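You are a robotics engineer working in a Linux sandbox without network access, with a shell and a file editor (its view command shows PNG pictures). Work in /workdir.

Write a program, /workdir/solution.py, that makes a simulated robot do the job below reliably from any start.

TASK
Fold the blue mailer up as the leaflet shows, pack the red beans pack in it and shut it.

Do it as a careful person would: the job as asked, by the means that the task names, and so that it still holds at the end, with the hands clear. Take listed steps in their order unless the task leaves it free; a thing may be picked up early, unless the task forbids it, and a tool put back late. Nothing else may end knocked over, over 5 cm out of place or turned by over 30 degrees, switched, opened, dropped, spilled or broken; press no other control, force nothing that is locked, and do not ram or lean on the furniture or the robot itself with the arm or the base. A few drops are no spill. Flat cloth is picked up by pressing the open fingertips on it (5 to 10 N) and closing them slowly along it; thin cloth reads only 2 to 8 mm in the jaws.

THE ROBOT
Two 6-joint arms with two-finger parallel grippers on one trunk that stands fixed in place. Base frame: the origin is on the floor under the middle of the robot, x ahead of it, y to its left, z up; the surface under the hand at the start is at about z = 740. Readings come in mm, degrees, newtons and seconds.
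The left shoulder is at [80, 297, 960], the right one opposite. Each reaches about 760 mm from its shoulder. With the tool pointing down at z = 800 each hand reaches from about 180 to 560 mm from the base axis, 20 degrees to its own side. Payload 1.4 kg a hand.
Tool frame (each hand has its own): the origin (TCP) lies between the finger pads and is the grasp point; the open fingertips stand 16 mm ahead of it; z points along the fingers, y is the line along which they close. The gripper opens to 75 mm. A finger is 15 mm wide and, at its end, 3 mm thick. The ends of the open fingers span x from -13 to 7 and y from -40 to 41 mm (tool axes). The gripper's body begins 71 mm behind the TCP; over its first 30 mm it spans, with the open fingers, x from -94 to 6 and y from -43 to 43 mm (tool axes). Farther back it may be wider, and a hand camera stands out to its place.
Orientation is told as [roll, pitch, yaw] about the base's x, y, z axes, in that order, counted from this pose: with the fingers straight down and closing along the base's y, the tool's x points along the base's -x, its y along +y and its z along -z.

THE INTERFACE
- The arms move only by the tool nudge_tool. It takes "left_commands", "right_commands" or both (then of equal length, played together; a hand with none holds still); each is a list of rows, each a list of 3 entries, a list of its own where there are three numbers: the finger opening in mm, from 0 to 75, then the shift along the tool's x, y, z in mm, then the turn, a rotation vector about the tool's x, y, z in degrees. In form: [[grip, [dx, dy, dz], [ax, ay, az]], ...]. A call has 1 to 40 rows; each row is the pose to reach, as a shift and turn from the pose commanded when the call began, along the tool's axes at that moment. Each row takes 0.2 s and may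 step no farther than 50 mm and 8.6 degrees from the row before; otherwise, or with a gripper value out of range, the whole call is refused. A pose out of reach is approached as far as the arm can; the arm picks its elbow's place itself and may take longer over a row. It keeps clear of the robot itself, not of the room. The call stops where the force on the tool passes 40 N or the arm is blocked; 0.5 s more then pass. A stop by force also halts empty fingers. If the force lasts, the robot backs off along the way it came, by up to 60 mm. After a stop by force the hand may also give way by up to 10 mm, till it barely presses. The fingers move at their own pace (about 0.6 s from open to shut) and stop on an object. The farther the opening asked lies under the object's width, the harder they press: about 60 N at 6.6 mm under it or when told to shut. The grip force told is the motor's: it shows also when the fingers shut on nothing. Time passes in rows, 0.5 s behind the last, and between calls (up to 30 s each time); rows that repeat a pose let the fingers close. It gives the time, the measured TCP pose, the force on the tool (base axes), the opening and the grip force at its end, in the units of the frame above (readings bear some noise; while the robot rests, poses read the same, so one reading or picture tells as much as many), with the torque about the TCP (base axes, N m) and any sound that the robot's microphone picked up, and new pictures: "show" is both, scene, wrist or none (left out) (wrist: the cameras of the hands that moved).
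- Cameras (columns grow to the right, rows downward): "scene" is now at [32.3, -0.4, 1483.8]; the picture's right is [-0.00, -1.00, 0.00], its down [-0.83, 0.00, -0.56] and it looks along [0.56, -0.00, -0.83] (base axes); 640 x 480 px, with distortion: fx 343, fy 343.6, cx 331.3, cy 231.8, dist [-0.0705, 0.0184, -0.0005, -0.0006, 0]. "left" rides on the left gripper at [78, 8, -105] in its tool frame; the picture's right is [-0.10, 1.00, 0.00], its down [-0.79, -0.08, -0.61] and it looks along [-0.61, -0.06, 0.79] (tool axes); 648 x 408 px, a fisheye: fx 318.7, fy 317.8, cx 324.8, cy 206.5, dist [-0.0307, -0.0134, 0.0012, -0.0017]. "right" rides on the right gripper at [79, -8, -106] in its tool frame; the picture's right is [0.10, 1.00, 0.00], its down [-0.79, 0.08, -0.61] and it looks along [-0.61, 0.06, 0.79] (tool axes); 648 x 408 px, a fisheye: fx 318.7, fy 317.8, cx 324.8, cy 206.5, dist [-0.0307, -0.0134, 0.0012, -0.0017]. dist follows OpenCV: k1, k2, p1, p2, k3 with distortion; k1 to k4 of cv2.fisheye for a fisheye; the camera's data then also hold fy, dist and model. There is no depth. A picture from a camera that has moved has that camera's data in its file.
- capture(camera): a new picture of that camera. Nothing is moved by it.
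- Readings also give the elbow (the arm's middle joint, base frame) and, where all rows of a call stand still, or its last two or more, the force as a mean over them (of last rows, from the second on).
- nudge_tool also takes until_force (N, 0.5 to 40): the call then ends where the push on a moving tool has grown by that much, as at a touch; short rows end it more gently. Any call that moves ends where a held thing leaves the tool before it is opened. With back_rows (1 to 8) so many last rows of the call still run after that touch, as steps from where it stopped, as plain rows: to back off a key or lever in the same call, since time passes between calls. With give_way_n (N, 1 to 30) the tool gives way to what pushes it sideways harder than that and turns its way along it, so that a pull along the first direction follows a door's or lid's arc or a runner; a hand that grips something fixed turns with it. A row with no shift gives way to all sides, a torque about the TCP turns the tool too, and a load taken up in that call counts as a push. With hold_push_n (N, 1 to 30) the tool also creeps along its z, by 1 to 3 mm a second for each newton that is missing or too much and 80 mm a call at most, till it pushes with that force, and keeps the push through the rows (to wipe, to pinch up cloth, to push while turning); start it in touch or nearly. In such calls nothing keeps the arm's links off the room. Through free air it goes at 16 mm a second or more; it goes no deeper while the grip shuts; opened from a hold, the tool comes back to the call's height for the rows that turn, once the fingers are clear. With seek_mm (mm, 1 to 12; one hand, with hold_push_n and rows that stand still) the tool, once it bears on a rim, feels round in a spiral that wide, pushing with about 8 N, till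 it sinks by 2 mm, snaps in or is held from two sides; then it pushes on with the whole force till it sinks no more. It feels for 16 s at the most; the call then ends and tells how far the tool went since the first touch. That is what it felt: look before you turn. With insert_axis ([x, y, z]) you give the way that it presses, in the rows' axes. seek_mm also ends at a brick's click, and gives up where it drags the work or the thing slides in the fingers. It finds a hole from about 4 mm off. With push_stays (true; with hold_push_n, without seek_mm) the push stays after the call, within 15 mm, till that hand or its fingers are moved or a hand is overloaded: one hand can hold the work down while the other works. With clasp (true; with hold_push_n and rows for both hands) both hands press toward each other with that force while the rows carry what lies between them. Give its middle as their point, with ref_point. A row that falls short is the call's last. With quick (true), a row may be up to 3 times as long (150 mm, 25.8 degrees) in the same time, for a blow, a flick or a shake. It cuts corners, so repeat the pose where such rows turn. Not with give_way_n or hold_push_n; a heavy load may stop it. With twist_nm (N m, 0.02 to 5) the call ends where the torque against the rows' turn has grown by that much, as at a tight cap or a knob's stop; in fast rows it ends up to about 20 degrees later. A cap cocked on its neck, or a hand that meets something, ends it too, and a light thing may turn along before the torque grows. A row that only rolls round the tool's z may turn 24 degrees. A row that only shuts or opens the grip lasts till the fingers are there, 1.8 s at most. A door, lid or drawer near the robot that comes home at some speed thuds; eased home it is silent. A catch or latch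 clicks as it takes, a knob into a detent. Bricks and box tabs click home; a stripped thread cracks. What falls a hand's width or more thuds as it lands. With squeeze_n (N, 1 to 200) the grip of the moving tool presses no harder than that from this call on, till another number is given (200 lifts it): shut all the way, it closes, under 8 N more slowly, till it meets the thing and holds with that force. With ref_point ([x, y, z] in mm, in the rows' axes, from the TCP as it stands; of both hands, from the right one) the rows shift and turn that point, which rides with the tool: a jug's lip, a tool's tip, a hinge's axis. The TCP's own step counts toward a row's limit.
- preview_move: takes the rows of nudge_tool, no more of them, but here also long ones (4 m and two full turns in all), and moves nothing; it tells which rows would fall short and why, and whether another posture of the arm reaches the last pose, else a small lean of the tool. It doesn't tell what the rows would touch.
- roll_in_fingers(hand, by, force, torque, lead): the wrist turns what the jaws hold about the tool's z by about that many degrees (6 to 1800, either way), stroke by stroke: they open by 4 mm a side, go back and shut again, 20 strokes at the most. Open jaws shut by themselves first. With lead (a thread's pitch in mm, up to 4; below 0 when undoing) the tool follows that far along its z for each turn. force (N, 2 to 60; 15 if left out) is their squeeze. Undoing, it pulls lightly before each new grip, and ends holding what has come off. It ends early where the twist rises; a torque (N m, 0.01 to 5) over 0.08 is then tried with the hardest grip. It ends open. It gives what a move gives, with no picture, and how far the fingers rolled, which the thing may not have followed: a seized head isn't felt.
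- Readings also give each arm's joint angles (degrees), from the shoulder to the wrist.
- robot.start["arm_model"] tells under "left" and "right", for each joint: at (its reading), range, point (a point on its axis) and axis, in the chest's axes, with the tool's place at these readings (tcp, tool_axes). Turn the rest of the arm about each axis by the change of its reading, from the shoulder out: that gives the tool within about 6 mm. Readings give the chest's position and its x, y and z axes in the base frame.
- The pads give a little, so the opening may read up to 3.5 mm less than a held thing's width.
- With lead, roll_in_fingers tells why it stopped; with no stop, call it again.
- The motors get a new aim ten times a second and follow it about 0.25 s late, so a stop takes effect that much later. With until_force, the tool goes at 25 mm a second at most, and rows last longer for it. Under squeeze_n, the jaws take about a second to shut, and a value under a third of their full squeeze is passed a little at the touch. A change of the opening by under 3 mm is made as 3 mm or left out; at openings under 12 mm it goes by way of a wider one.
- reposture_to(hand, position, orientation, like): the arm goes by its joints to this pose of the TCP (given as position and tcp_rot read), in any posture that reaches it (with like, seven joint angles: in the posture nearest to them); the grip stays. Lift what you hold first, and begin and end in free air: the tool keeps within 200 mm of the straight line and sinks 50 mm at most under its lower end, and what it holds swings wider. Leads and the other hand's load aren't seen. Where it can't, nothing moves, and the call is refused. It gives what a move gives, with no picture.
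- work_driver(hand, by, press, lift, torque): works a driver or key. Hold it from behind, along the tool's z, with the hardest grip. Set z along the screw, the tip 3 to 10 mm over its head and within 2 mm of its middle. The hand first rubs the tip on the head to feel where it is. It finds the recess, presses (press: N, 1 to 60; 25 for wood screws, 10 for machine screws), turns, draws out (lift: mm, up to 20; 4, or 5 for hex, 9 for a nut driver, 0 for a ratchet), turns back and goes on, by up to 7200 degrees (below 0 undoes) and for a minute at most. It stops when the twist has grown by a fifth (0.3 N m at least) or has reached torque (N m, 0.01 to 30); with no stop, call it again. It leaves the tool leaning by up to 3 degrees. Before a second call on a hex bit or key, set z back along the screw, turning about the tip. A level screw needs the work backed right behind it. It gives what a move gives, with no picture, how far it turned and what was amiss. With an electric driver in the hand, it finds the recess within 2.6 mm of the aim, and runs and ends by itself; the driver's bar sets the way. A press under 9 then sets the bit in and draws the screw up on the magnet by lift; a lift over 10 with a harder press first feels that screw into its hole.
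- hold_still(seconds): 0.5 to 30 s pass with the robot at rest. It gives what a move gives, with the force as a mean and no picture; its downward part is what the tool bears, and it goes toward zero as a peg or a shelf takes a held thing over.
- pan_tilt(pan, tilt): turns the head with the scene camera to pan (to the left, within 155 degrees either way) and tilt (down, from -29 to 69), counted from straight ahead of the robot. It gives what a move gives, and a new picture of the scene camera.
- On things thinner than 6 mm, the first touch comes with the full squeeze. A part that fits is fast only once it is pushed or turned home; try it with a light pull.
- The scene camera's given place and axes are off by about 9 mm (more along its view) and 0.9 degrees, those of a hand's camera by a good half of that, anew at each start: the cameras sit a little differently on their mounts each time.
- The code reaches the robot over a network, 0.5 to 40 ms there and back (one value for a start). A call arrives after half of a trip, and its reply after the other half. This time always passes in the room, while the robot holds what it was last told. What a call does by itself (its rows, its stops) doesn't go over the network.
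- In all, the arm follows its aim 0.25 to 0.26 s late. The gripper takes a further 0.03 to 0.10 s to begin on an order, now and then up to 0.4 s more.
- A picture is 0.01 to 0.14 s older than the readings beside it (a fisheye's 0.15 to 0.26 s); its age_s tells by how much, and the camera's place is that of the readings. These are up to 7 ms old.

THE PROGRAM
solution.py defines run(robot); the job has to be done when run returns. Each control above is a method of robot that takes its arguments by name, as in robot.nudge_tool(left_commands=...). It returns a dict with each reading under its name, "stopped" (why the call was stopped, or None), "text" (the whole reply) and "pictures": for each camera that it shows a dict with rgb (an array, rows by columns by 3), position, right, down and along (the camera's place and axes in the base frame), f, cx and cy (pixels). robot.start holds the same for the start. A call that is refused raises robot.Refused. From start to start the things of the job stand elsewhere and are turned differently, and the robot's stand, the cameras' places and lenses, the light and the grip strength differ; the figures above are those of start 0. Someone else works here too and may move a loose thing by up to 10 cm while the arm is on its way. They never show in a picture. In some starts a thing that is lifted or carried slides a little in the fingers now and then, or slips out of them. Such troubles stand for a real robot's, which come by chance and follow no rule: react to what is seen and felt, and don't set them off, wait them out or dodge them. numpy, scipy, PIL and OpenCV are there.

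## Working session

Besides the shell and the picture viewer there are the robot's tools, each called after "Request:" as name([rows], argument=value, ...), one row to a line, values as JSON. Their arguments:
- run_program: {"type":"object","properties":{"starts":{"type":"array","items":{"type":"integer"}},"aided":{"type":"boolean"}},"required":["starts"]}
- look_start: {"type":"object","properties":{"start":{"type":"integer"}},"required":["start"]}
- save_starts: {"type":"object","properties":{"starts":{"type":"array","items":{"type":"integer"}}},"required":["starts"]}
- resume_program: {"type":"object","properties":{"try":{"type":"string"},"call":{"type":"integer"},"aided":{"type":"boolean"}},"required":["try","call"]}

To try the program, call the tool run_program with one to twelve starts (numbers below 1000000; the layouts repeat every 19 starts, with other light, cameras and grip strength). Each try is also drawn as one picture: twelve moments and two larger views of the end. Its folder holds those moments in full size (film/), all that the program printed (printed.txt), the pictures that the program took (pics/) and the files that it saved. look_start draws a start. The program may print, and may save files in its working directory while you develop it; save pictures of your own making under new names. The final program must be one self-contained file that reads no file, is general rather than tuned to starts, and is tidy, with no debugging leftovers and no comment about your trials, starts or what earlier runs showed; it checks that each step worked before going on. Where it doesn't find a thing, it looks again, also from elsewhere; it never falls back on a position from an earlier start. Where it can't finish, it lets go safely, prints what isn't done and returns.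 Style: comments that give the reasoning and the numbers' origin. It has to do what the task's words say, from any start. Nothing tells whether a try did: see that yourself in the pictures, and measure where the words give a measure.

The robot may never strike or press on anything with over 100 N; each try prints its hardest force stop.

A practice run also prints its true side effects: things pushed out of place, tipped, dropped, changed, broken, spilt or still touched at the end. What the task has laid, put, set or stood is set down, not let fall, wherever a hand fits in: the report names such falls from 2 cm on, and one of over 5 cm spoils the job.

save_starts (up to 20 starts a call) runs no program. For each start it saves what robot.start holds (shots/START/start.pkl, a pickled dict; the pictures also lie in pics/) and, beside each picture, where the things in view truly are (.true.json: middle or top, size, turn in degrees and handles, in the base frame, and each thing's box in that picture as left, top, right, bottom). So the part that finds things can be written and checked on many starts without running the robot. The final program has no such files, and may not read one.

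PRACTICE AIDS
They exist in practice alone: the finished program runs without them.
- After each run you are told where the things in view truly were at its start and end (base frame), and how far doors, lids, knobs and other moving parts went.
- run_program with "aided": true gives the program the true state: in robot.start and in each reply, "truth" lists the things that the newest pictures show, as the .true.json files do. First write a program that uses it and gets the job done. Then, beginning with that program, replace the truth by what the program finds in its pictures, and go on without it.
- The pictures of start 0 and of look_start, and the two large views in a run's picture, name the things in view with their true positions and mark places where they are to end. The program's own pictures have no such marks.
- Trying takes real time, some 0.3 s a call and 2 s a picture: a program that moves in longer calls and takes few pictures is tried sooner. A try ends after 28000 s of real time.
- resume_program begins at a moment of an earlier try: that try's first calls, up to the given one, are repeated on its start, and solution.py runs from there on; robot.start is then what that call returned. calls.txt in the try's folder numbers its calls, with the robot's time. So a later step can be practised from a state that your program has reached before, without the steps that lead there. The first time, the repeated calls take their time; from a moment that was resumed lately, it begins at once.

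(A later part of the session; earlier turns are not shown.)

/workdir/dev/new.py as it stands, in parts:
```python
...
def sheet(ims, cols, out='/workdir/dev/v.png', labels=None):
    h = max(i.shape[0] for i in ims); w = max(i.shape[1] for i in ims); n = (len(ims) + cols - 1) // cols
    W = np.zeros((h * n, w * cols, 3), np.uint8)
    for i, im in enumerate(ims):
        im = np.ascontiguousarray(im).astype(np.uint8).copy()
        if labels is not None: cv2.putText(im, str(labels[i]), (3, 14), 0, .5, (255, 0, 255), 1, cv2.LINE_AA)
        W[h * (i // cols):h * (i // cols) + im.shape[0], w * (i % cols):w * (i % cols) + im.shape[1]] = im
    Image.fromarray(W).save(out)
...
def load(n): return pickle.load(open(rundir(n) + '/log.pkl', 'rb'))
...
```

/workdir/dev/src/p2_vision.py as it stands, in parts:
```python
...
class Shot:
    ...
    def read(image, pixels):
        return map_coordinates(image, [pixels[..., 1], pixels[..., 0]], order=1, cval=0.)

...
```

```bash
cd /workdir/dev; cat src/p8_lid.py; echo ------; cat x2.py; echo -----; cat x3.py; echo ----; cat mk2.py; echo ----; cat tr.sh; echo ---; cat new.py; echo ---; cat dry2.py; echo; cat aid.py | head -80
```

```text
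# ------------------------------------------------------------------------------------------------------------- the lid

def on_lid(job, hand, opening, out=0, down=0):
    """The fingers about the upright lid, reaching in over its upper edge."""
    return job.at(hand, (WALL_X + MID, 42, 150) + out * slant(45), 90, (0, 45), opening, 0, (0, 0, -down))


#            angle reach out  z   turn    lean   force
WING_PATH = [(-20, 38, 7, 112, -15, -2, 50, 0), (20, 38, 7, 112, -15, -12, 50, 4), (55, 40, 7, 114, -5, -27, 48, 2.6),
             (75, 42, 7, 116, 45, -33, 46, 2), (95, 42, 6, 118, 90, -24, 48, 1.8), (125, 40, 5, 118, 90, -21, 50, 1.8),
             (160, 40, 3, 118, 90, -23, 50, 1.8)]


def fold_wing(job, hand):
    """One hand holds the lid while the other takes a wing round and holds it bent."""
    def way(angle, effort=1.):
        reach, out, z, turn, *lean, newtons = path_at(WING_PATH, angle)
        p, inward = by_ear(BACK, angle, reach, out, z)
        return job.at(hand, p + (MID, WING_Y - EAR_Y, 0), turn, lean, force=effort * newtons * inward)

    holder = OTHER[hand]
    job.move({holder: [on_lid(job, holder, 40, 110), on_lid(job, holder, 40)],
              hand: [job.at(hand, (70, 215, 150), 0, (-2, 45)), way(-25)]})
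    pinch(job, holder, 45)
    job.move({holder: [on_lid(job, holder, 0, down=8)]})
    job.move({hand: [way(a) for a in (-5, 10, 25, 40, 55, 65, 75, 85, 95, 110, 125, 140, 152)]})
    job.arms.wait(5)
    job.move({hand: [way(135, .6), way(115, .3), way(95, 0), way(80, 0)]})
    job.move({holder: [on_lid(job, holder, 0)]})
    job.arms.jaws(holder, 40)
    job.move({holder: [on_lid(job, holder, 40, 110), job.at(holder, (20, 200, 220), 60, (-10, 30), 40)],
              hand: [job.at(hand, (10, 180, 160), 70, (-10, 35)), job.at(hand, (20, 210, 200), 60, (-10, 30))]})


def lid_frames(lid, tuck=0):
    frames = panel_frames({'back': 90, 'lid': lid, 'tuck': tuck})
    return frames['lid'], frames['tuck']


def hold_ridge(job):
    """The left hand presses on the left side wall, clear of the lid and its wing."""
    return ([job.at('left', (0, 170, 140), 10, (-15, 40))]
            + job.hold('left', (0, 96.5, 67), 0, (-15, 48), newtons=14, above=35))


def fold_tuck(job):
    """Pinch the tuck flap and turn it down, taking the lid back a little so that the wrist can follow."""
    def way(lid, tuck, opening=0, down=0, up=27, y=30):
        return job.at('right', NO_FORCE, 90, (0, 40), opening, force=(0, 0, -down),
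                      on=lid_frames(lid, tuck)[1] @ T(ry(90), (TUCK_X + up, y, MID)))

    job.move({'right': [way(-1, 0, 40, up=90, y=85), way(-1, 0, 40)], 'left': hold_ridge(job)})
    pinch(job, 'right', 50)
    job.move({'right': [way(*angles, down=3) for angles in
                        ((0, 0), (0, 12), (0, 25), (0, 45), (-6, 65), (-14, 82), (-22, 97))]})
    job.arms.wait(8)
    job.move({'right': [way(-14, 82, down=3), way(-6, 65, down=1), way(0, 52)]})
    job.arms.jaws('right', 30)
    job.move({'right': [way(0, 52, 30, up=75, y=70)]})


def astride_lid(job, far, near, force=NO_FORCE):
    """The right hand's jaws with their tips at these points in the mailer's middle plane."""
    dx, _, dz = np.subtract(far, near)
    return job.at('right', NO_FORCE, 90, (0, 25), np.hypot(dx, dz), 0, force,
                  T(ry(np.degrees(np.arctan2(-dz, dx))), np.add(far, near) / 2))


def shut_lid(job):
    """With one finger on the lid and one on the tuck flap, bend the flap past square and bring the lid down, so that
    the flap enters behind the front wall. Then press the lid home."""
    def corner(lid, tuck, on_tuck, on_top, off=0):
        top, flap = lid_frames(lid, tuck)
        force = flap[:3, 2] * lerp(tuck, (55, 75), (0, 2.8)) + top[:3, 2] * lerp(lid, (5, 20, 40, 70), (0, 3, 2, 2.5))
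        return astride_lid(job, app(top, (TUCK_X - on_top, 0, -1 - off)), app(flap, (TUCK_X + on_tuck, 0, -1 - off)), force)

    def press(lid, newtons):
        far = app(lid_frames(lid)[0], (TUCK_X - 26, 0, -1))
        return astride_lid(job, far, far - 52 * ry(-lerp(lid, (68, 85), (18, 0)))[:, 0], (0, 0, -newtons))

    job.move({'right': [astride_lid(job, (62, 0, 225), (15, 0, 225)), corner(0, 50, 42, -32, 4)]})
    job.move({'right': [corner(*row) for row in ((3, 60, 42, -22), (5, 75, 41, -10), (6, 92, 39, 3), (8, 112, 36, 12))]})
    job.move({'right': [corner(*row) for row in ((20, 113, 34, 16), (32, 113, 33, 20), (44, 113, 32, 24))]})
    job.move({'right': [corner(*row) for row in ((54, 113, 31, 26), (62, 112, 30, 26), (68, 108, 29, 26))]})
    job.move({'right': [press(68, 2)]}, rest=2)
    job.move({'right': [press(76, 3), press(84, 4), press(90, 5)]}, rest=1)
    job.move({'right': [press(91, 14)]}, rest=3)
    job.arms.wait(10)
    job.move({'right': [press(91, 0), raised(press(90, 0), 60)]})


------
def go_home(job):
    job.move({h: job.lift_off(h, 85 if job.arms.way(h)[2].any() else 0) + job.home(h) for h in HANDS}, rest=2, show='both'); job.arms.resync() if 0 else None
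def look(job, home=True):
    if home: go_home(job)
    else: job.arms.capture('left'); job.arms.capture('scene')
    job.frame = job.D @ lying(*true_place(job.arms.reading)); job.fold.update(true_fold(job.arms.reading)); say('LOOK', place_of(job.frame)); job.arms.resync() if home else None
def begin(job):
    prepare(job); job.D = job.frame @ inv(lying(*true_place(job.arms.reading))); say('frame', place_of(job.frame), 'true', true_place(job.arms.reading), 'sightings', len(job.calibration.sightings)); go_home(job)
def walls(job):
    tilt_floor(job); fold_front(job); under_lid(job); look(job, False); hold_flap(job); overbend_back(job); overbend_front(job); look(job)
def moved(job): shift(job, lying(390, 55, 0)); look(job)
def ears(job, hand):
    job.move({OTHER[hand]: hold_floor(job, OTHER[hand], 'wide' if hand == 'left' else 'narrow')}); fold_back_ear(job, hand); fold_front_ear(job, hand); look(job)
def roll(job, hand):
    job.move({OTHER[hand]: hold_floor(job, OTHER[hand], 'middle')})
    if hand == 'right': curl(job, hand, -6, -3, 44)
    roll_flap(job, hand, 36 if hand == 'left' else 12)
    if hand == 'left': right_back_wall(job, hand); right_front_wall(job, hand)
    look(job)
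def side(job, hand):
    job.move({OTHER[hand]: hold_floor(job, OTHER[hand], 'middle')}); stand_flap(job, hand); lock_flap(job, hand); look(job)
def pack(job): load_pack(job); look(job)
def wing(job, hand): fold_wing(job, hand); look(job)
def tuck(job): fold_tuck(job); look(job)
def shut(job): job.move({'left': hold_ridge(job), 'right': [job.at('right', (0, 120, 230), 80, (0, 25), 45)]}); shut_lid(job); look(job)
STEPS = [(begin,), (walls,), (moved,), (ears, 'left'), (ears, 'right'), (roll, 'left'), (side, 'left'), (roll, 'right'), (side, 'right'), (pack,), (wing, 'right'), (wing, 'left'), (tuck,), (shut,)]
def work(robot):
    job = Job(robot)
    for i in range(getattr(job, 'stage', -1) + 1, len(STEPS)):
        job.stage = i; say('==', STEPS[i][0].__name__, *STEPS[i][1:]); STEPS[i][0](job, *STEPS[i][1:])
-----
def go_home(job):
    job.move({h: job.lift_off(h, 85 if job.arms.way(h)[2].any() else 0) + job.home(h) for h in HANDS}, rest=2, show='both'); job.arms.resync() if 0 else None
def look(job, home=True):
    if home: go_home(job)
    else: job.arms.capture('left'); job.arms.capture('scene')
    job.frame = job.D @ lying(*true_place(job.arms.reading)); job.fold.update(true_fold(job.arms.reading)); say('LOOK', place_of(job.frame)); job.arms.resync() if home else None
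def begin(job):
    prepare(job); job.D = job.frame @ inv(lying(*true_place(job.arms.reading))); say('frame', place_of(job.frame), 'true', true_place(job.arms.reading), 'sightings', len(job.calibration.sightings)); go_home(job)
def walls(job):
    tilt_floor(job); fold_front(job); under_lid(job); look(job, False); hold_flap(job); overbend_back(job); overbend_front(job); look(job)
def moved(job): shift(job, lying(390, 55, 0)); look(job)
def ears(job, hand):
    job.move({OTHER[hand]: hold_floor(job, OTHER[hand], 'wide' if hand == 'left' else 'narrow')}); fold_back_ear(job, hand); fold_front_ear(job, hand); look(job)
def roll(job, hand):
    job.move({OTHER[hand]: hold_floor(job, OTHER[hand], 'middle')})
    if hand == 'right': curl(job, hand, -6, -3, 44)
    roll_flap(job, hand, 36 if hand == 'left' else 12)
    if hand == 'left': right_back_wall(job, hand); right_front_wall(job, hand)
    look(job)
def side(job, hand):
    job.move({OTHER[hand]: hold_floor(job, OTHER[hand], 'middle')}); stand_flap(job, hand); lock_flap(job, hand); look(job)
def pack(job): load_pack(job); look(job)
def wing(job, hand): fold_wing(job, hand); look(job)
def tuck(job): fold_tuck(job); look(job)
def shut(job): job.move({'left': hold_ridge(job), 'right': [job.at('right', (0, 120, 230), 80, (0, 25), 45)]}); shut_lid(job); look(job)
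STEPS = [(begin,), (walls,), (moved,), (ears, 'left'), (ears, 'right'), (roll, 'left'), (side, 'left'), (roll, 'right'), (side, 'right'), (pack,), (wing, 'right'), (wing, 'left'), (tuck,), (shut,)]

def work(robot):
    job = Job(robot); hand = 'left'; arms = job.arms
    way = lambda z, opening, newtons: job.at(hand, (20, EAR_Y, z), 0, (-41, 0), opening, 0, (.2 * newtons, 0, -newtons))
    ff = lambda: say('   ff', arms.reading['left_finger_force'])
    job.move({hand: [job.at(hand, (20, 99.6 - 9, 22), 0, (-41, 0), 18, 0, (0, 0, -1))]}, rest=1); ff()
    job.move({'right': job.lift_off('right', 85) + job.home('right')})
    job.move({hand: [way(21, 18, 1)]}, rest=1); ff()
    arms.arm[hand].contact = PALM
    arms.jaws(hand, 9.8, 200); ff()
    for n in (4, 8, 12, 16, 20, 24, 28):
        if arms.clicks < 2: job.move({hand: [way(13, 9.8, n)]}, rest=2); ff()
    if arms.clicks < 2: arms.wait(4)
    job.move({hand: [way(16, 9.8, 0)]}, show='wrist'); arms.jaws(hand, 26)
----
import sys, pickle, glob
# mk2.py exp.py [run call]
res = None
if len(sys.argv) > 2:
    L = pickle.load(open(glob.glob('/workdir/runs/%03d_start%s/log.pkl' % (int(sys.argv[2].split('_')[0]), sys.argv[2].split('_')[1]))[0], 'rb')); d = [x for x in L if x['n'] == int(sys.argv[3])][-1]
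    res = pickle.dumps((d['n'], d['state']))
src = ''.join(open(f).read() for f in sorted(glob.glob('/workdir/dev/src/p[0-9]*.py')))
if sys.argv[1] != 'final': src += '_run = globals().get("run")\n' + open('/workdir/dev/hooks.py').read() + open('/workdir/dev/' + sys.argv[1]).read() + '\nRESUME = %r\n' % res
compile(src, 's', 'exec'); open('/workdir/solution.py', 'w').write(src)
----
#!/bin/sh
# tr.sh run start from-pattern [to-pattern]
sed -n "/$3/,/${4:-NOTHING}/p" /workdir/runs/$(printf %03d $1)_start$2/trace.txt | grep -v "survey\|see_pack\|scan\|go_home\|^LOOK" | sed 's/<[a-z_]*//; s/ g0\.[0-9]//g; s/:[0-9]* / /; s/  */ /g; s/STOP stopped in//' | cut -c1-${W:-150}
---
import sys, json, pickle, glob, time, os
from PIL import Image
for f in sorted(glob.glob('/workdir/dev/src/p[0-9]*.py')): exec(compile(open(f).read(), f, 'exec'))
np.set_printoptions(suppress=True, precision=1, linewidth=200)
def sheet(ims, cols, out='/workdir/dev/v.png', labels=None):
    h = max(i.shape[0] for i in ims); w = max(i.shape[1] for i in ims); n = (len(ims) + cols - 1) // cols
    W = np.zeros((h * n, w * cols, 3), np.uint8)
    for i, im in enumerate(ims):
        im = np.ascontiguousarray(im).astype(np.uint8).copy()
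        if labels is not None: cv2.putText(im, str(labels[i]), (3, 14), 0, .5, (255, 0, 255), 1, cv2.LINE_AA)
        W[h * (i // cols):h * (i // cols) + im.shape[0], w * (i % cols):w * (i % cols) + im.shape[1]] = im
    Image.fromarray(W).save(out)
def rundir(n): return glob.glob('/workdir/runs/%03d_*' % n)[0]
def load(n): return pickle.load(open(rundir(n) + '/log.pkl', 'rb'))
def things(r): return {t['name'].replace('blue mailer ', ''): t for t in r.get('truth', [])}
---
# dry run of solution.py: reach, other arm, beam, table.  dry2.py x y yaw "code"
import geo, sys, numpy as np, pickle, os
from caps import iksep
os.chdir('/tmp'); ns = {}; exec(open('/workdir/solution.py').read(), ns); globals().update({k: v for k, v in ns.items() if not k.startswith('__')})
class Fake:
    clock = 0; Refused = KeyError
    start = pickle.load(open('/workdir/shots/18/start.pkl', 'rb'))
def call(self, name, **kw):
    Fake.clock += .5 + kw.get('seconds', 0) + .2 * len(kw.get('left_commands', kw.get('right_commands', []))); self.clicks += 1
    self.reading = {**self.reading, 'text': '', 'stopped': None, 'pictures': {}}; return self.reading
Arms.call = call; Arms.lag = lambda s, h: np.zeros(3); Arms.opening = lambda s, h: 2.3; Arms.tips = lambda s, h: s.way(h)[0]; ns['RESUME'] = None
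rec = []; _step = Arm.step_to
def step(self, way):
    c = _step(self, way); self.now = (c, way[1]); f = sys._getframe(1)
    while f.f_code.co_name in ('move', '<listcomp>', '<dictcomp>', 'jaws', 'pinch', 'settle'): f = f.f_back
    o = job.arms.arm[OTHER[self.hand]]; rec.append((f.f_code.co_name, self.hand, way, c, getattr(o, 'now', (o.command, 75)), self.room(way), job.frame, dict(job.fold))); return c
Arm.step_to = step
job = Job(Fake()); job.frame = lying(*map(float, sys.argv[1:4]))
ns['look'] = lambda job, home=True: home and ns['go_home'](job)
ns['see_pack'] = lambda job: (lying(500, -215, 0), PACK)
for h in HANDS: a = job.arms.arm[h]; a.way = job.home(h)[0]; a.command = a.way[0] @ T(p=-TIP)
ns['job'] = job
try: exec(sys.argv[4], ns)
except Trouble as e: import traceback; print(traceback.format_exc()[-700:])
print('sim %.0f' % Fake.clock); groups = []
for r in rec:
    if not groups or groups[-1][0][0] != r[0]: groups.append([])
    groups[-1].append(r)
for G in groups:
  for h in HANDS:
    rs = [r for r in G if r[1] == h]
    if not rs: continue
    sep = [iksep(r[3], r[2][1], *r[4])[0] if h == 'left' else iksep(*r[4], r[3], r[2][1])[0] for r in rs]; beam = []; tab = []
    for r in rs:
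        S = np.vstack([geo.surf(p) for p in geo.hand_parts(h, r[3] @ T(p=TIP), r[2][1]).values()]); beam.append(min(np.max([S[:, 0] - 150, 787 - S[:, 2], S[:, 2] - 850], 0).min(), np.maximum(np.hypot(S[:, 0] - 60, S[:, 1] - 300 * SIDE[h]) - 58, S[:, 2] - 1010).min()))
        tab.append(min(app(p[0], p[1][2])[:, 2].min() for k, p in geo.hand_parts(h, r[2][0], r[2][1]).items() if k[:3] != 'tip') - 740)
    J = [r[5] for r in rs]; bad = min(J) < 5 or min(sep) < 22 or min(beam) < 20 or min(tab) < 5
    if bad or len(sys.argv) > 5: print('%s %s n%d J%.0f@%d other %.0f@%d beam %.0f@%d table %.0f@%d' % (G[0][0], h[0], len(rs), *[v for a in (J, sep, beam, tab) for v in (min(a), np.argmin(a))]))

def things(r): return {t['name'].replace('blue mailer ', ''): t for t in r.get('truth', [])}
def true_frame(r):
    m = things(r)['blue mailer']; return T(rz(m['yaw'] + 90), (m['centre'][0], m['centre'][1], 740))
SEEN = {}
def angles(r):
    t = things(r); m = t.get('blue mailer'); out = ''
    if m and SEEN.get('M') != (m['centre'], m['yaw'], m['tilt']): SEEN['M'] = (m['centre'], m['yaw'], m['tilt']); out = 'M(%d %d %d)%d t%d ' % (*m['centre'], m['yaw'] + 90, m['tilt'])
    for k, v in sorted(t.items()):
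        if 'now' in v and abs(v['now'] - SEEN.get(k, 0)) > .9: SEEN[k] = v['now']; out += '%s=%d ' % (''.join(w[0] for w in k.split()), round(v['now']))
    return out
def tell(b, tag, *hs):
    f = lambda v: '(%s)' % ' '.join('%.0f' % x for x in v)
    print(b.n, tag, ' '.join('%s%s e%s F%s' % (h[0], f((inv(b.F) @ b.arm[h].tip(b.last))[:3, 3] * (1, SIDE[h], 1)), f(b.F[:3, :3].T @ (b.arm[h].tip(b.last) - b.arm[h].goal)[:3, 3] * (1, SIDE[h], 1)), f(b.F[:3, :3].T @ b.last[h + '_ft_force'] * (1, SIDE[h], 1))) for h in hs), '|', angles(b.last))
def locate(b): b.F = true_frame(b.last) @ exp6(np.array([3, -.6, 0, 0, 0, -.3]))
def begin(robot):
    b = Bot(robot)
    if RESUME:
        for h in HANDS: vars(b.arm[h]).update({k: np.array(v) if isinstance(v, list) else v for k, v in RESUME['arm'][h].items()})
        b.n = RESUME['n']; b.F = np.array(RESUME['F']); b.fold = RESUME['fold']
    else:
        b.arm['left'].off = np.array([0.17, -0.25, 0.83, -1.62, 0.74, -0.67]); b.arm['right'].off = np.array([-1.12, 0.25, 0.61, -0.53, -2.08, -1.6])
        b.arm['left'].dz = 1.6; b.arm['right'].dz = 2.7
        for a in b.arm.values(): a.goal = a.tip(b.last)
        locate(b)
    return b
def run(robot):
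    b = begin(robot); t0 = time.time()
    try: work(b)
    except Trouble as e:
        print('TROUBLE', e); b.cap('scene'); tell(b, 'end', *HANDS)
    finally: b.save(); print('real %.0f' % (time.time() - t0))
```

```bash
cd /workdir/dev; cat hooks.py; ls /workdir/runs | tail -20; nproc; free -g | head -2
```

```text
# ---- development only
import pickle, time, sys
np.set_printoptions(suppress=True, precision=1, linewidth=200)
LOG, SEEN, TRUTH, T0 = [], {}, {}, time.time()
def things(r): return {t['name'].replace('blue mailer ', ''): t for t in r.get('truth', [])}
SHORT = {'front wall': 'front', 'back wall': 'back', 'lid': 'lid', 'tuck flap': 'tuck'}
for _h in HANDS: SHORT.update({_h + ' front ear': _h + ' front ear', _h + ' back ear': _h + ' back ear', _h + ' lid wing': _h + ' wing', _h + ' outer wall': _h + ' outer', _h + ' wall top': _h + ' top', _h + ' inner wall': _h + ' inner'})
def true_place(r):
    m = things(r).get('blue mailer'); return None if m is None else np.array([*m['centre'][:2], m['yaw'] + 90.])
def true_fold(r): return {SHORT[k]: v['now'] for k, v in things(r).items() if k in SHORT and 'now' in v}
def changes(r):
    m = things(r).get('blue mailer'); out = ''
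    if m and SEEN.get('M') != (m['centre'], m['yaw'], m['tilt']): SEEN['M'] = (m['centre'], m['yaw'], m['tilt']); out = 'M(%d %d %d)%d t%d ' % (*m['centre'], m['yaw'] + 90, m['tilt'])
    m = things(r).get('red beans pack')
    if m and SEEN.get('P') != (m['centre'], m['yaw'], m['tilt']): SEEN['P'] = (m['centre'], m['yaw'], m['tilt']); out += 'P(%d %d %d)%d t%d ' % (*m['centre'], m['yaw'], m['tilt'])
    for k, v in sorted(true_fold(r).items()):
        TRUTH[k] = v
        if abs(v - SEEN.get(k, 0)) > 1.4: SEEN[k] = v; out += '%s=%d ' % (''.join(w[0] for w in k.split()) if ' ' in k else k, round(v))
    return out
OUT = open('trace.txt', 'w')
def say(*a): print(*a, file=OUT, flush=True)
_call = Arms.call
def _logged(self, name, **kw):
    r = _call(self, name, **kw); f = sys._getframe(1); tags = []
    while f and f.f_code.co_name not in ('run', 'work'):
        if f.f_code.co_name not in ('play', 'move', 'wait', 'capture', 'wrapped'): tags.append('%s:%d' % (f.f_code.co_name, f.f_lineno) if not tags else f.f_code.co_name)
        f = f.f_back
    n = len(LOG) + 1 + FIRST; job = JOB[0]; R = job.frame[:3, :3].T; v = lambda x: '(%s)' % ' '.join('%.0f' % a for a in x)
    hands = ' '.join('%s%s e%s F%s g%.1f' % (h[0], v((inv(job.frame) @ self.tips(h))[:3, 3] * (1, SIDE[h], 1)), v(-R @ self.lag(h) * (1, SIDE[h], 1)), v(R @ r[h + '_ft_force'] * (1, SIDE[h], 1)), r[h + '_opening']) for h in HANDS if h + '_commands' in kw)
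    extra = ' '.join(l[:90] for l in r['text'].split('\n') if 'short by' in l or 'heard' in l) + (' STOP ' + r['stopped'][:90] if r['stopped'] else '')
    say(n, '%.0f' % r['clock'], '<'.join(tags[:2]), name[:4] if name != 'nudge_tool' else '', hands, '|', changes(r), extra)
    d = {k: x for k, x in r.items() if k not in ('text', 'arm_model', 'pictures')}
    d.update(n=n, tag='<'.join(tags), moved=[h for h in HANDS if h + '_commands' in kw], pictures={c: {**p, 'rgb': cv2.imencode('.png', p['rgb'])[1]} for c, p in r['pictures'].items()}, state=state(job)); LOG.append(d)
    return r
Arms.call = _logged
def state(job):
    c = job.calibration; cp = lambda d: {k: np.array(x) for k, x in d.items()}
    return pickle.loads(pickle.dumps(dict(job={k: x for k, x in vars(job).items() if k not in ('calibration', 'arms', 'move')}, joints=cp(c.joints), mounts=cp(c.mounts), places=[p.copy() for p in c.places], arm={h: {k: x for k, x in vars(a).items() if k != 'calibration'} for h, a in job.arms.arm.items()})))
JOB, FIRST = [], 0
_init = Job.__init__
def _made(self, robot):
    global FIRST
    _init(self, robot); JOB[:] = [self]
    if RESUME:
        FIRST, s = pickle.loads(RESUME); vars(self).update(s['job']); c = self.calibration; c.joints.update(s['joints']); c.mounts.update(s['mounts']); c.places = s['places']
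        for h in HANDS: a = self.arms.arm[h]; vars(a).update(s['arm'][h]); a.command = fk(h, a.bent(a.way) + FRICTION * a.direction)
Job.__init__ = _made
def run(robot):
    try: work(robot)
    except Trouble as e: print('TROUBLE', e); say('TROUBLE', e); JOB[0].arms.capture('scene')
    finally: pickle.dump(LOG, open('log.pkl', 'wb')); print('real %.0f' % (time.time() - T0))
053_start18
054_start18
055_start18
056_start18
057_start18
058_start18
059_start18
060_start18
061_start18
062_start1
062_start12
062_start4
062_start9
064_start1
064_start12
064_start4
065_start12
066_start12
067_start12
068_start4
2
               total        used        free      shared  buff/cache   available
Mem:               3           0           3           0           0           3
```

```bash
cd /workdir/dev; W=170 ./tr.sh 64 12 "== roll left" "== pack" | head -150
```

```text
== roll left
105 292 roll r(-11 35 -4) e(-13 7 -9) F(1 -1 27) | 
106 294 roll_flap l(-20 234 82) e(0 1 -0) F(-2 -1 1) | 
107 297 roll_flap l(-20 157 44) e(0 -3 2) F(-3 3 2) | li=85 lt=20 
108 301 roll_flap l(-24 129 6) e(-4 6 -3) F(-2 3 10) | li=154 lt=26 
109 304 roll_flap l(-10 209 109) e(0 -1 -1) F(-2 -1 -2) | li=87 lt=11 
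110 307 right_back_wall l(62 77 113) e(4 -1 -3) F(7 1 -1) | back=90 lid=1 tuck=-2 
111 310 right_back_wall l(19 200 118) e(-1 0 -2) F(5 1 -0) | back=88 
112 314 right_front_wall l(-53 80 52) e(4 0 1) F(-4 0 -0) | front=92 
113 318 right_front_wall l(-40 199 110) e(0 -1 -0) F(-0 -0 -0) | front=86 
== side left
115 326 side r(-9 37 -4) e(-11 9 -9) F(0 -2 25) | 
116 329 stand_flap l(-33 162 24) e(-1 1 -2) F(-1 1 2) g40.3 | 
117 333 stand_flap l(-36 125 54) e(-5 -3 -1) F(3 3 0) g65.7 | lo=32 
118 335 stand_flap l(-18 146 31) e(-2 0 -1) F(2 0 -0) g70.6 | li=81 lo=12 
119 337 stand_flap l(-17 69 69) e(-1 1 -1) F(-3 3 2) g70.6 | lo=86 
120 339 lock_flap l(17 78 64) e(-3 1 -4) F(0 2 2) g52.7 | lo=88 
121 342 lock_flap l(22 85 27) e(2 -1 1) F(-3 2 3) g26.2 | lfe=90 li=136 lo=90 lt=19 
122 343 lock_flap l(23 94 25) e(3 -1 4) F(-2 1 2) g10.3 | li=124 lt=53 
123 345 lock_flap l(25 94 14) e(5 -0 2) F(-1 1 2) g9.0 | M(390 59 741)0 t0 li=119 lt=60  row 6 (left hand): the held thing left the tool; the commanded pose is now the 
124 347 lock_flap l(24 95 13) e(4 -0 1) F(-1 -1 16) g9.0 r(-11 37 -6) e(-13 9 -11) F(3 -0 29) | 
125 348 lock_flap l(24 95 12) e(4 0 -0) F(-4 -0 21) g9.0 | lt=62 
126 349 lock_flap l(22 96 10) e(2 1 -2) F(-4 -2 26) g9.0 | li=113 lt=66 
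127 351 lock_flap l(18 98 5) e(-2 3 -7) F(-4 -2 27) g9.2 | li=107 lt=73 
128 353 lock_flap l(25 94 15) e(5 -1 -1) F(5 -2 -6) g9.2 | li=116 lt=63 
129 355 lock_flap l(23 94 17) e(3 -1 -4) F(3 -2 -7) g9.0 | li=118 lt=62 
130 356 lock_flap l(22 95 12) e(2 0 -0) F(0 -1 13) g9.2 | li=115 lt=65 
131 358 lock_flap l(21 95 11) e(1 1 -1) F(-2 0 20) g9.2 | li=111 lt=69 
132 359 lock_flap l(20 96 9) e(0 1 -3) F(-4 -1 26) g9.2 | li=100 lt=80 heard: click, click
133 361 lock_flap l(21 94 13) e(1 -0 -3) F(5 -2 -8) g9.4 | M(388 59 741)1 t0 
134 363 jaws l(21 95 13) e(1 0 -3) F(0 0 -1) g26.5 | 
135 365 lock_flap l(-19 160 119) e(1 0 -1) F(-1 -0 -2) g30.4 | 
137 370 resync repo | 
138 371 resync repo | 
== roll right
139 375 roll l(-7 33 -3) e(-9 5 -8) F(-2 0 27) | M(387 60 741)0 t0 front=88 lt=79 
140 377 curl r(-7 223 34) e(1 0 1) F(0 0 1) g27.9 | 
141 382 curl r(-1 187 46) e(5 -9 1) F(-0 4 1) g28.3 | ri=18 rt=34 
142 383 curl r(-6 221 27) e(2 -1 -1) F(2 -1 1) g27.9 | ri=5 rt=13 
143 385 roll_flap r(-21 242 19) e(-1 2 -3) F(3 0 -2) | M(388 60 741)0 t0 
144 388 roll_flap r(-21 158 41) e(-1 -2 -2) F(-5 4 2) | lid=-1 ri=20 rt=79 
145 392 roll_flap r(-23 127 9) e(-3 3 -0) F(-1 2 8) | rbe=107 rfe=107 ri=15 rt=156 
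146 395 roll_flap r(-10 210 107) e(0 -0 -3) F(-1 -0 -3) | 
== side right
148 404 side l(-9 32 -2) e(-11 4 -7) F(0 -0 26) | M(386 61 741)0 t0 rbe=90 rfe=86 ri=6 
149 407 stand_flap r(-31 162 29) e(0 1 2) F(-1 2 2) g40.3 | ri=9 rt=114 
150 411 stand_flap r(-31 105 66) e(1 -22 11) F(2 -1 -0) g65.3 | ro=2 
151 413 stand_flap r(-17 145 32) e(-1 -0 -1) F(1 -1 2) g70.3 | ri=8 ro=0 rt=93 
152 415 stand_flap r(-14 62 73) e(2 -7 3) F(-3 3 0) g70.3 | 
153 417 lock_flap r(21 70 75) e(1 -7 7) F(1 0 4) g52.5 | rbe=94 rfe=83 
154 420 lock_flap r(14 86 20) e(-6 0 -6) F(-2 2 0) g27.9 | rbe=61 
155 421 lock_flap r(18 95 19) e(-2 -0 -2) F(-2 1 1) g9.9 | rbe=63 rfe=86 
156 423 lock_flap r(13 101 5) e(-7 6 -7) F(-6 2 18) g9.9 | rbe=58 
157 424 lock_flap r(12 101 4) e(-8 7 -8) F(-8 0 22) g9.9 | 
158 426 lock_flap r(12 102 3) e(-8 7 -9) F(-9 1 27) g9.9 | 
159 427 lock_flap r(9 104 -2) e(-11 9 -14) F(-9 0 29) g9.9 | rbe=60 
160 429 lock_flap r(19 96 14) e(-1 2 -2) F(-1 1 -3) g9.9 | rbe=62 
161 431 lock_flap r(19 96 19) e(-1 2 -2) F(-1 -0 -2) g9.9 | rbe=64 
162 433 lock_flap r(13 100 5) e(-7 6 -7) F(-5 -2 16) g9.9 | rbe=60 
163 434 lock_flap r(13 101 4) e(-7 6 -8) F(-6 -1 20) g9.9 | 
164 436 lock_flap r(12 101 3) e(-8 6 -9) F(-8 0 25) g9.9 | 
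165 437 lock_flap r(9 103 -2) e(-11 9 -14) F(-11 -1 29) g9.9 | 
166 439 lock_flap r(17 98 13) e(-3 3 -3) F(-1 1 -2) g9.9 | rbe=61 
167 441 lock_flap r(18 97 19) e(-2 2 -2) F(-0 0 -1) g9.9 | rbe=64 
168 443 lock_flap r(12 102 5) e(-8 8 -7) F(-5 -1 16) g9.9 | rbe=58 
169 444 lock_flap r(12 102 4) e(-8 8 -8) F(-7 0 21) g9.9 | 
170 445 lock_flap r(11 102 3) e(-9 8 -9) F(-8 1 26) g9.9 | 
171 447 lock_flap r(9 105 -2) e(-11 10 -14) F(-10 -0 31) g9.9 | 
172 449 lock_flap r(17 101 11) e(-3 6 -5) F(-1 1 -2) g9.9 | 
173 450 jaws r(17 99 12) e(-3 4 -4) F(-0 0 -1) g25.8 | rbe=51 
174 452 lock_flap r(-18 159 120) e(2 -1 0) F(3 -3 0) g29.8 | rbe=72 
== pack
```

```bash
cd /workdir/dev; cat > t.py <<'E'
exec(open('new.py').read())
L = pickle.load(open('/workdir/runs/064_start12/log.pkl','rb'))
ims=[];lab=[]
for d in L:
    if len(d['pictures'])==3 and d['n'] in (104,114,136,147,103,102,80,81,82,83) :
        for c in ('left','right','scene'):
            im=cv2.imdecode(d['pictures'][c]['rgb'],1)
            ims.append(im[:408,:640]); lab.append('%d %s'%(d['n'],c))
print([ (d['n'],d['tag']) for d in L if len(d['pictures'])==3])
sheet(ims[:9],3,labels=lab)
E
python3 t.py
```

```text
[(39, 'go_home:1449<begin'), (80, 'go_home:1449<look<walls'), (86, 'go_home:1449<look<moved'), (95, 'go_home:1449<look<ears'), (104, 'go_home:1449<look<ears'), (114, 'go_home:1449<look<roll'), (136, 'go_home:1449<look<side'), (147, 'go_home:1449<look<roll'), (175, 'go_home:1449<look<side')]
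```

View /workdir/dev/v.png

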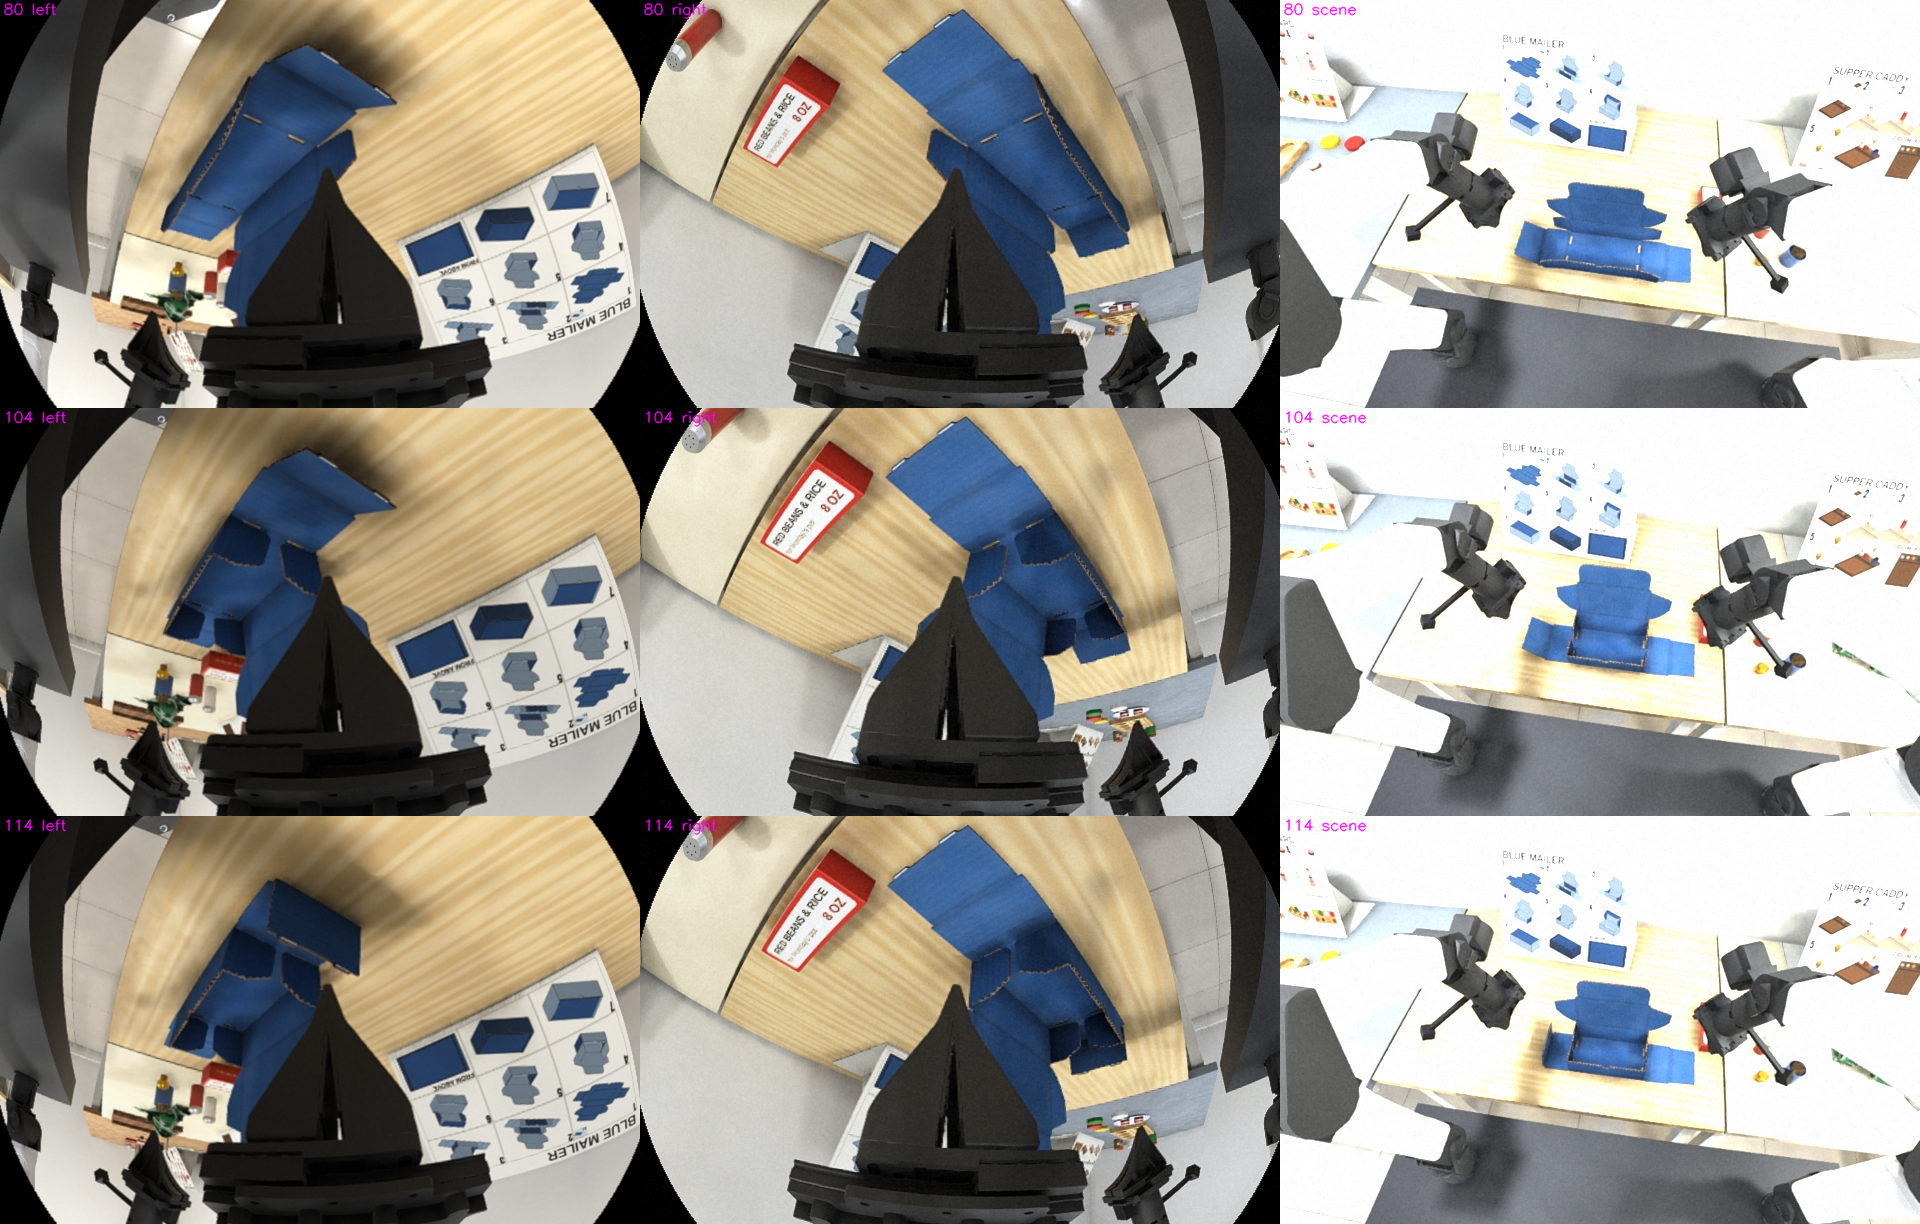

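```bash
cd /workdir/dev; for s in 4 12; do W=170 ./tr.sh 64 $s "== walls" "== moved" | head -34; done; grep -h "curl" /workdir/runs/06[01]_start18/printed.txt | head
```

```text
== walls
41 106 tilt_floor l(-1 224 92) e(1 1 -0) F(-4 -1 -1) g28.1 r(68 32 0) e(-4 7 -5) F(-1 1 26) | 
42 107 curl l(-6 223 33) e(-0 0 0) F(0 -0 2) g28.1 | 
43 112 curl l(-3 187 50) e(1 -3 0) F(-2 5 1) g28.4 | li=34 lt=20 
44 114 curl l(-4 222 33) e(1 1 -0) F(-2 -0 2) g28.1 | li=11 lt=5 
45 117 tilt_floor l(3 166 42) e(3 2 2) F(2 -0 -0) g23.8 | li=64 lo=2 lt=16 
46 119 jaws l(1 167 41) e(1 3 1) F(1 -1 -0) g2.3 | li=69 lo=4 lt=18 
47 122 tilt_floor l(35 167 68) e(3 3 4) F(-7 1 1) g2.3 | M(343 55 772)-3 t34 back=34 li=65 lo=10 lt=16 ro=5 
48 123 tilt_floor l(15 166 55) e(1 2 1) F(3 1 -1) g2.3 | M(336 56 757)-3 t17 back=17 li=69 lo=5 ro=4 
49 125 jaws l(13 167 54) e(-1 3 0) F(3 -0 -0) g50.2 | M(335 56 753)-3 t13 back=13 li=51 lt=11 
50 126 tilt_floor l(14 166 99) e(0 2 0) F(-1 1 -2) g50.2 | M(335 56 752)-3 t12 li=37 lo=2 lt=6 
51 130 fold_front l(-104 35 17) e(-1 2 -1) F(-0 2 3) g40.9 | M(334 56 747)-3 t6 back=6 ro=2 
52 132 fold_front l(2 32 133) e(-10 -1 -5) F(-7 -0 -1) g41.2 | M(359 55 788)-3 t57 back=57 front=10 lo=4 ro=5 
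53 133 fold_front l(-20 35 121) e(-14 2 -9) F(3 -2 -1) g14.9 | M(356 55 785)-3 t54 back=54 
54 135 jaws l(-18 35 122) e(-12 2 -9) F(-0 -0 0) g2.3 | M(357 55 786)-3 t55 front=13 
55 139 fold_front r(-38 219 160) e(2 -1 0) F(2 -2 1) | M(365 54 791)-3 t56 back=52 front=10 lo=1 lid=4 ro=0 
56 141 fold_front l(-51 33 34) e(3 -0 -1) F(1 1 3) g2.0 | M(340 55 742)-3 t0 back=23 front=88 lid=0 
57 143 fold_front l(-31 35 26) e(2 2 -2) F(-5 1 6) g2.0 | M(340 55 741)-3 t0 front=128 
58 146 fold_front l(-63 35 34) e(0 2 -1) F(3 -1 5) g2.0 | M(337 59 741)-2 t0 front=75 
59 149 under_lid r(233 55 54) e(-3 0 -6) F(-1 0 -3) | 
60 150 under_lid l(-62 34 35) e(1 1 0) F(3 -1 -2) g2.0 | M(337 59 742)-2 t0 
61 152 jaws l(-63 34 34) e(0 1 0) F(2 1 -2) g36.0 | front=64 
62 154 under_lid l(-30 130 99) e(-0 -0 -1) F(-3 -1 0) g10.2 | 
63 154 look capt | 
64 154 look capt | 
65 158 hold_flap l(13 155 -2) e(-2 3 -7) F(-0 0 25) | 
66 162 overbend_back r(-14 50 55) e(3 -5 8) F(1 1 8) | M(337 59 741)-2 t0 back=139 lbe=-5 lid=15 rbe=-4 
67 163 settle r(-17 51 49) e(-1 -4 3) F(1 -1 8) | back=142 lbe=-10 lid=17 rbe=-10 
68 164 settle r(-19 52 47) e(-2 -3 0) F(4 -1 6) | back=144 lbe=-15 rbe=-15 
69 176 overbend_back hold | back=148 front=62 lbe=-27 rbe=-27 
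70 181 overbend_back r(-19 216 170) e(1 1 0) F(1 0 -0) | M(337 59 742)-2 t0 back=88 lbe=-12 lid=6 
71 184 overbend_front r(-91 46 37) e(-1 1 -0) F(0 0 2) | rbe=-12 
72 186 overbend_front r(-20 45 34) e(-7 0 4) F(-6 2 8) | M(337 59 741)-2 t0 front=138 lfe=-4 rfe=-2 
73 187 settle r(-19 46 32) e(-6 1 2) F(-8 2 9) | front=140 lfe=-7 rfe=-7 
== walls
40 103 tilt_floor l(-2 223 90) e(-0 0 -2) F(-2 -0 1) g28.1 r(64 32 -2) e(-8 7 -7) F(1 -1 28) | 
41 104 curl l(-5 225 31) e(0 2 -2) F(-0 -0 2) g28.1 | 
42 109 curl l(-0 185 51) e(4 -5 1) F(-3 5 3) g28.6 | li=36 lt=20 
43 111 curl l(-5 220 33) e(1 -1 -1) F(-5 0 1) g28.1 | li=13 lt=4 
44 114 tilt_floor l(0 166 41) e(0 2 1) F(3 0 -2) g23.9 | li=49 lo=12 lt=19 
45 117 jaws l(0 165 42) e(0 1 2) F(3 -1 0) g2.3 | li=57 lt=21 
46 119 tilt_floor l(34 165 68) e(2 1 4) F(-7 1 1) g2.3 | M(352 67 772)-1 t34 back=34 lo=14 lt=19 ro=5 
47 121 tilt_floor l(14 165 53) e(1 1 -1) F(4 1 -0) g2.3 | M(346 67 758)-1 t18 back=18 li=61 lo=10 ro=4 
48 122 jaws l(9 167 52) e(-5 3 -2) F(3 -0 1) g50.4 | M(344 67 753)-1 t13 back=13 li=45 lo=8 lt=13 
49 123 tilt_floor l(16 165 101) e(2 1 2) F(4 -0 -2) g50.4 | M(344 67 752)-1 t12 li=31 lo=2 lt=7 
50 127 fold_front l(-103 32 19) e(-1 -1 2) F(0 0 2) g41.4 | M(344 67 748)-1 t7 back=7 ro=2 
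51 130 fold_front l(5 31 134) e(-7 -2 -4) F(-8 1 -1) g39.1 | M(369 67 788)-1 t58 back=58 front=9 ro=5 
52 130 fold_front l(-21 35 121) e(-15 2 -10) F(1 -2 -0) g14.9 | M(365 67 785)-1 t53 back=53 front=8 
53 132 jaws l(-18 35 122) e(-12 2 -8) F(0 0 -0) g2.3 | M(366 67 786)-1 t54 front=14 
54 136 fold_front r(-40 222 159) e(-0 2 -1) F(3 -2 1) | M(374 66 790)-1 t55 back=52 front=10 lo=1 lid=4 ro=0 
55 138 fold_front l(-49 33 37) e(5 -0 1) F(1 -1 6) g2.3 | M(349 66 742)-2 t0 back=22 front=87 lid=0 
56 140 fold_front l(-26 33 29) e(6 0 1) F(-2 -0 10) g2.3 | M(349 66 741)-2 t0 front=128 
57 143 fold_front l(-58 32 36) e(4 -1 2) F(3 -1 3) g2.3 | M(349 66 741)-1 t0 front=74 
58 146 under_lid r(233 55 51) e(-3 0 -9) F(1 0 -4) | M(349 67 741)0 t0 
59 147 under_lid l(-58 32 37) e(5 -1 3) F(2 -1 -2) g2.3 | M(349 67 742)0 t0 
60 148 jaws l(-60 32 36) e(2 -1 2) F(1 -1 -2) g36.3 | front=64 
61 151 under_lid l(-30 131 98) e(-0 1 -2) F(-4 -0 0) g10.5 | M(349 68 741)0 t0 
62 151 look capt | M(349 68 742)0 t0 
63 151 look capt | 
64 155 hold_flap l(12 158 -1) e(-3 6 -6) F(2 1 26) | 
65 159 overbend_back r(-16 52 57) e(1 -3 10) F(0 0 8) | M(349 68 741)0 t0 back=139 lbe=-5 lid=13 rbe=-4 
66 160 settle r(-20 53 52) e(-3 -2 5) F(4 -1 7) | back=142 lbe=-10 rbe=-9 
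67 161 settle r(-23 55 48) e(-6 -0 1) F(3 -1 8) | back=144 lbe=-15 lid=16 rbe=-15 
68 162 settle r(-23 55 47) e(-7 -0 0) F(2 -1 6) | lbe=-18 rbe=-18 
69 163 settle r(-23 55 47) e(-7 -0 -0) F(2 0 6) | back=145 lbe=-20 rbe=-20 
70 174 overbend_back hold | back=147 lbe=-25 lid=15 rbe=-25 
71 180 overbend_back r(-20 214 168) e(0 -1 -2) F(4 -1 1) | M(348 68 742)0 t0 back=88 lbe=-11 lid=5 
72 183 overbend_front r(-90 45 39) e(1 -0 2) F(-0 0 2) | rbe=-11 
113 curled r(-4 194 45) e(2 -2 0) F(-0 6 1) | M(372 55 741)1 t0 bw=88 fw=88 lbe=90 lfe=90 liw=98 low=90 lwt=81 rbe=91 rfe=87 riw=25 rwt=20 
```

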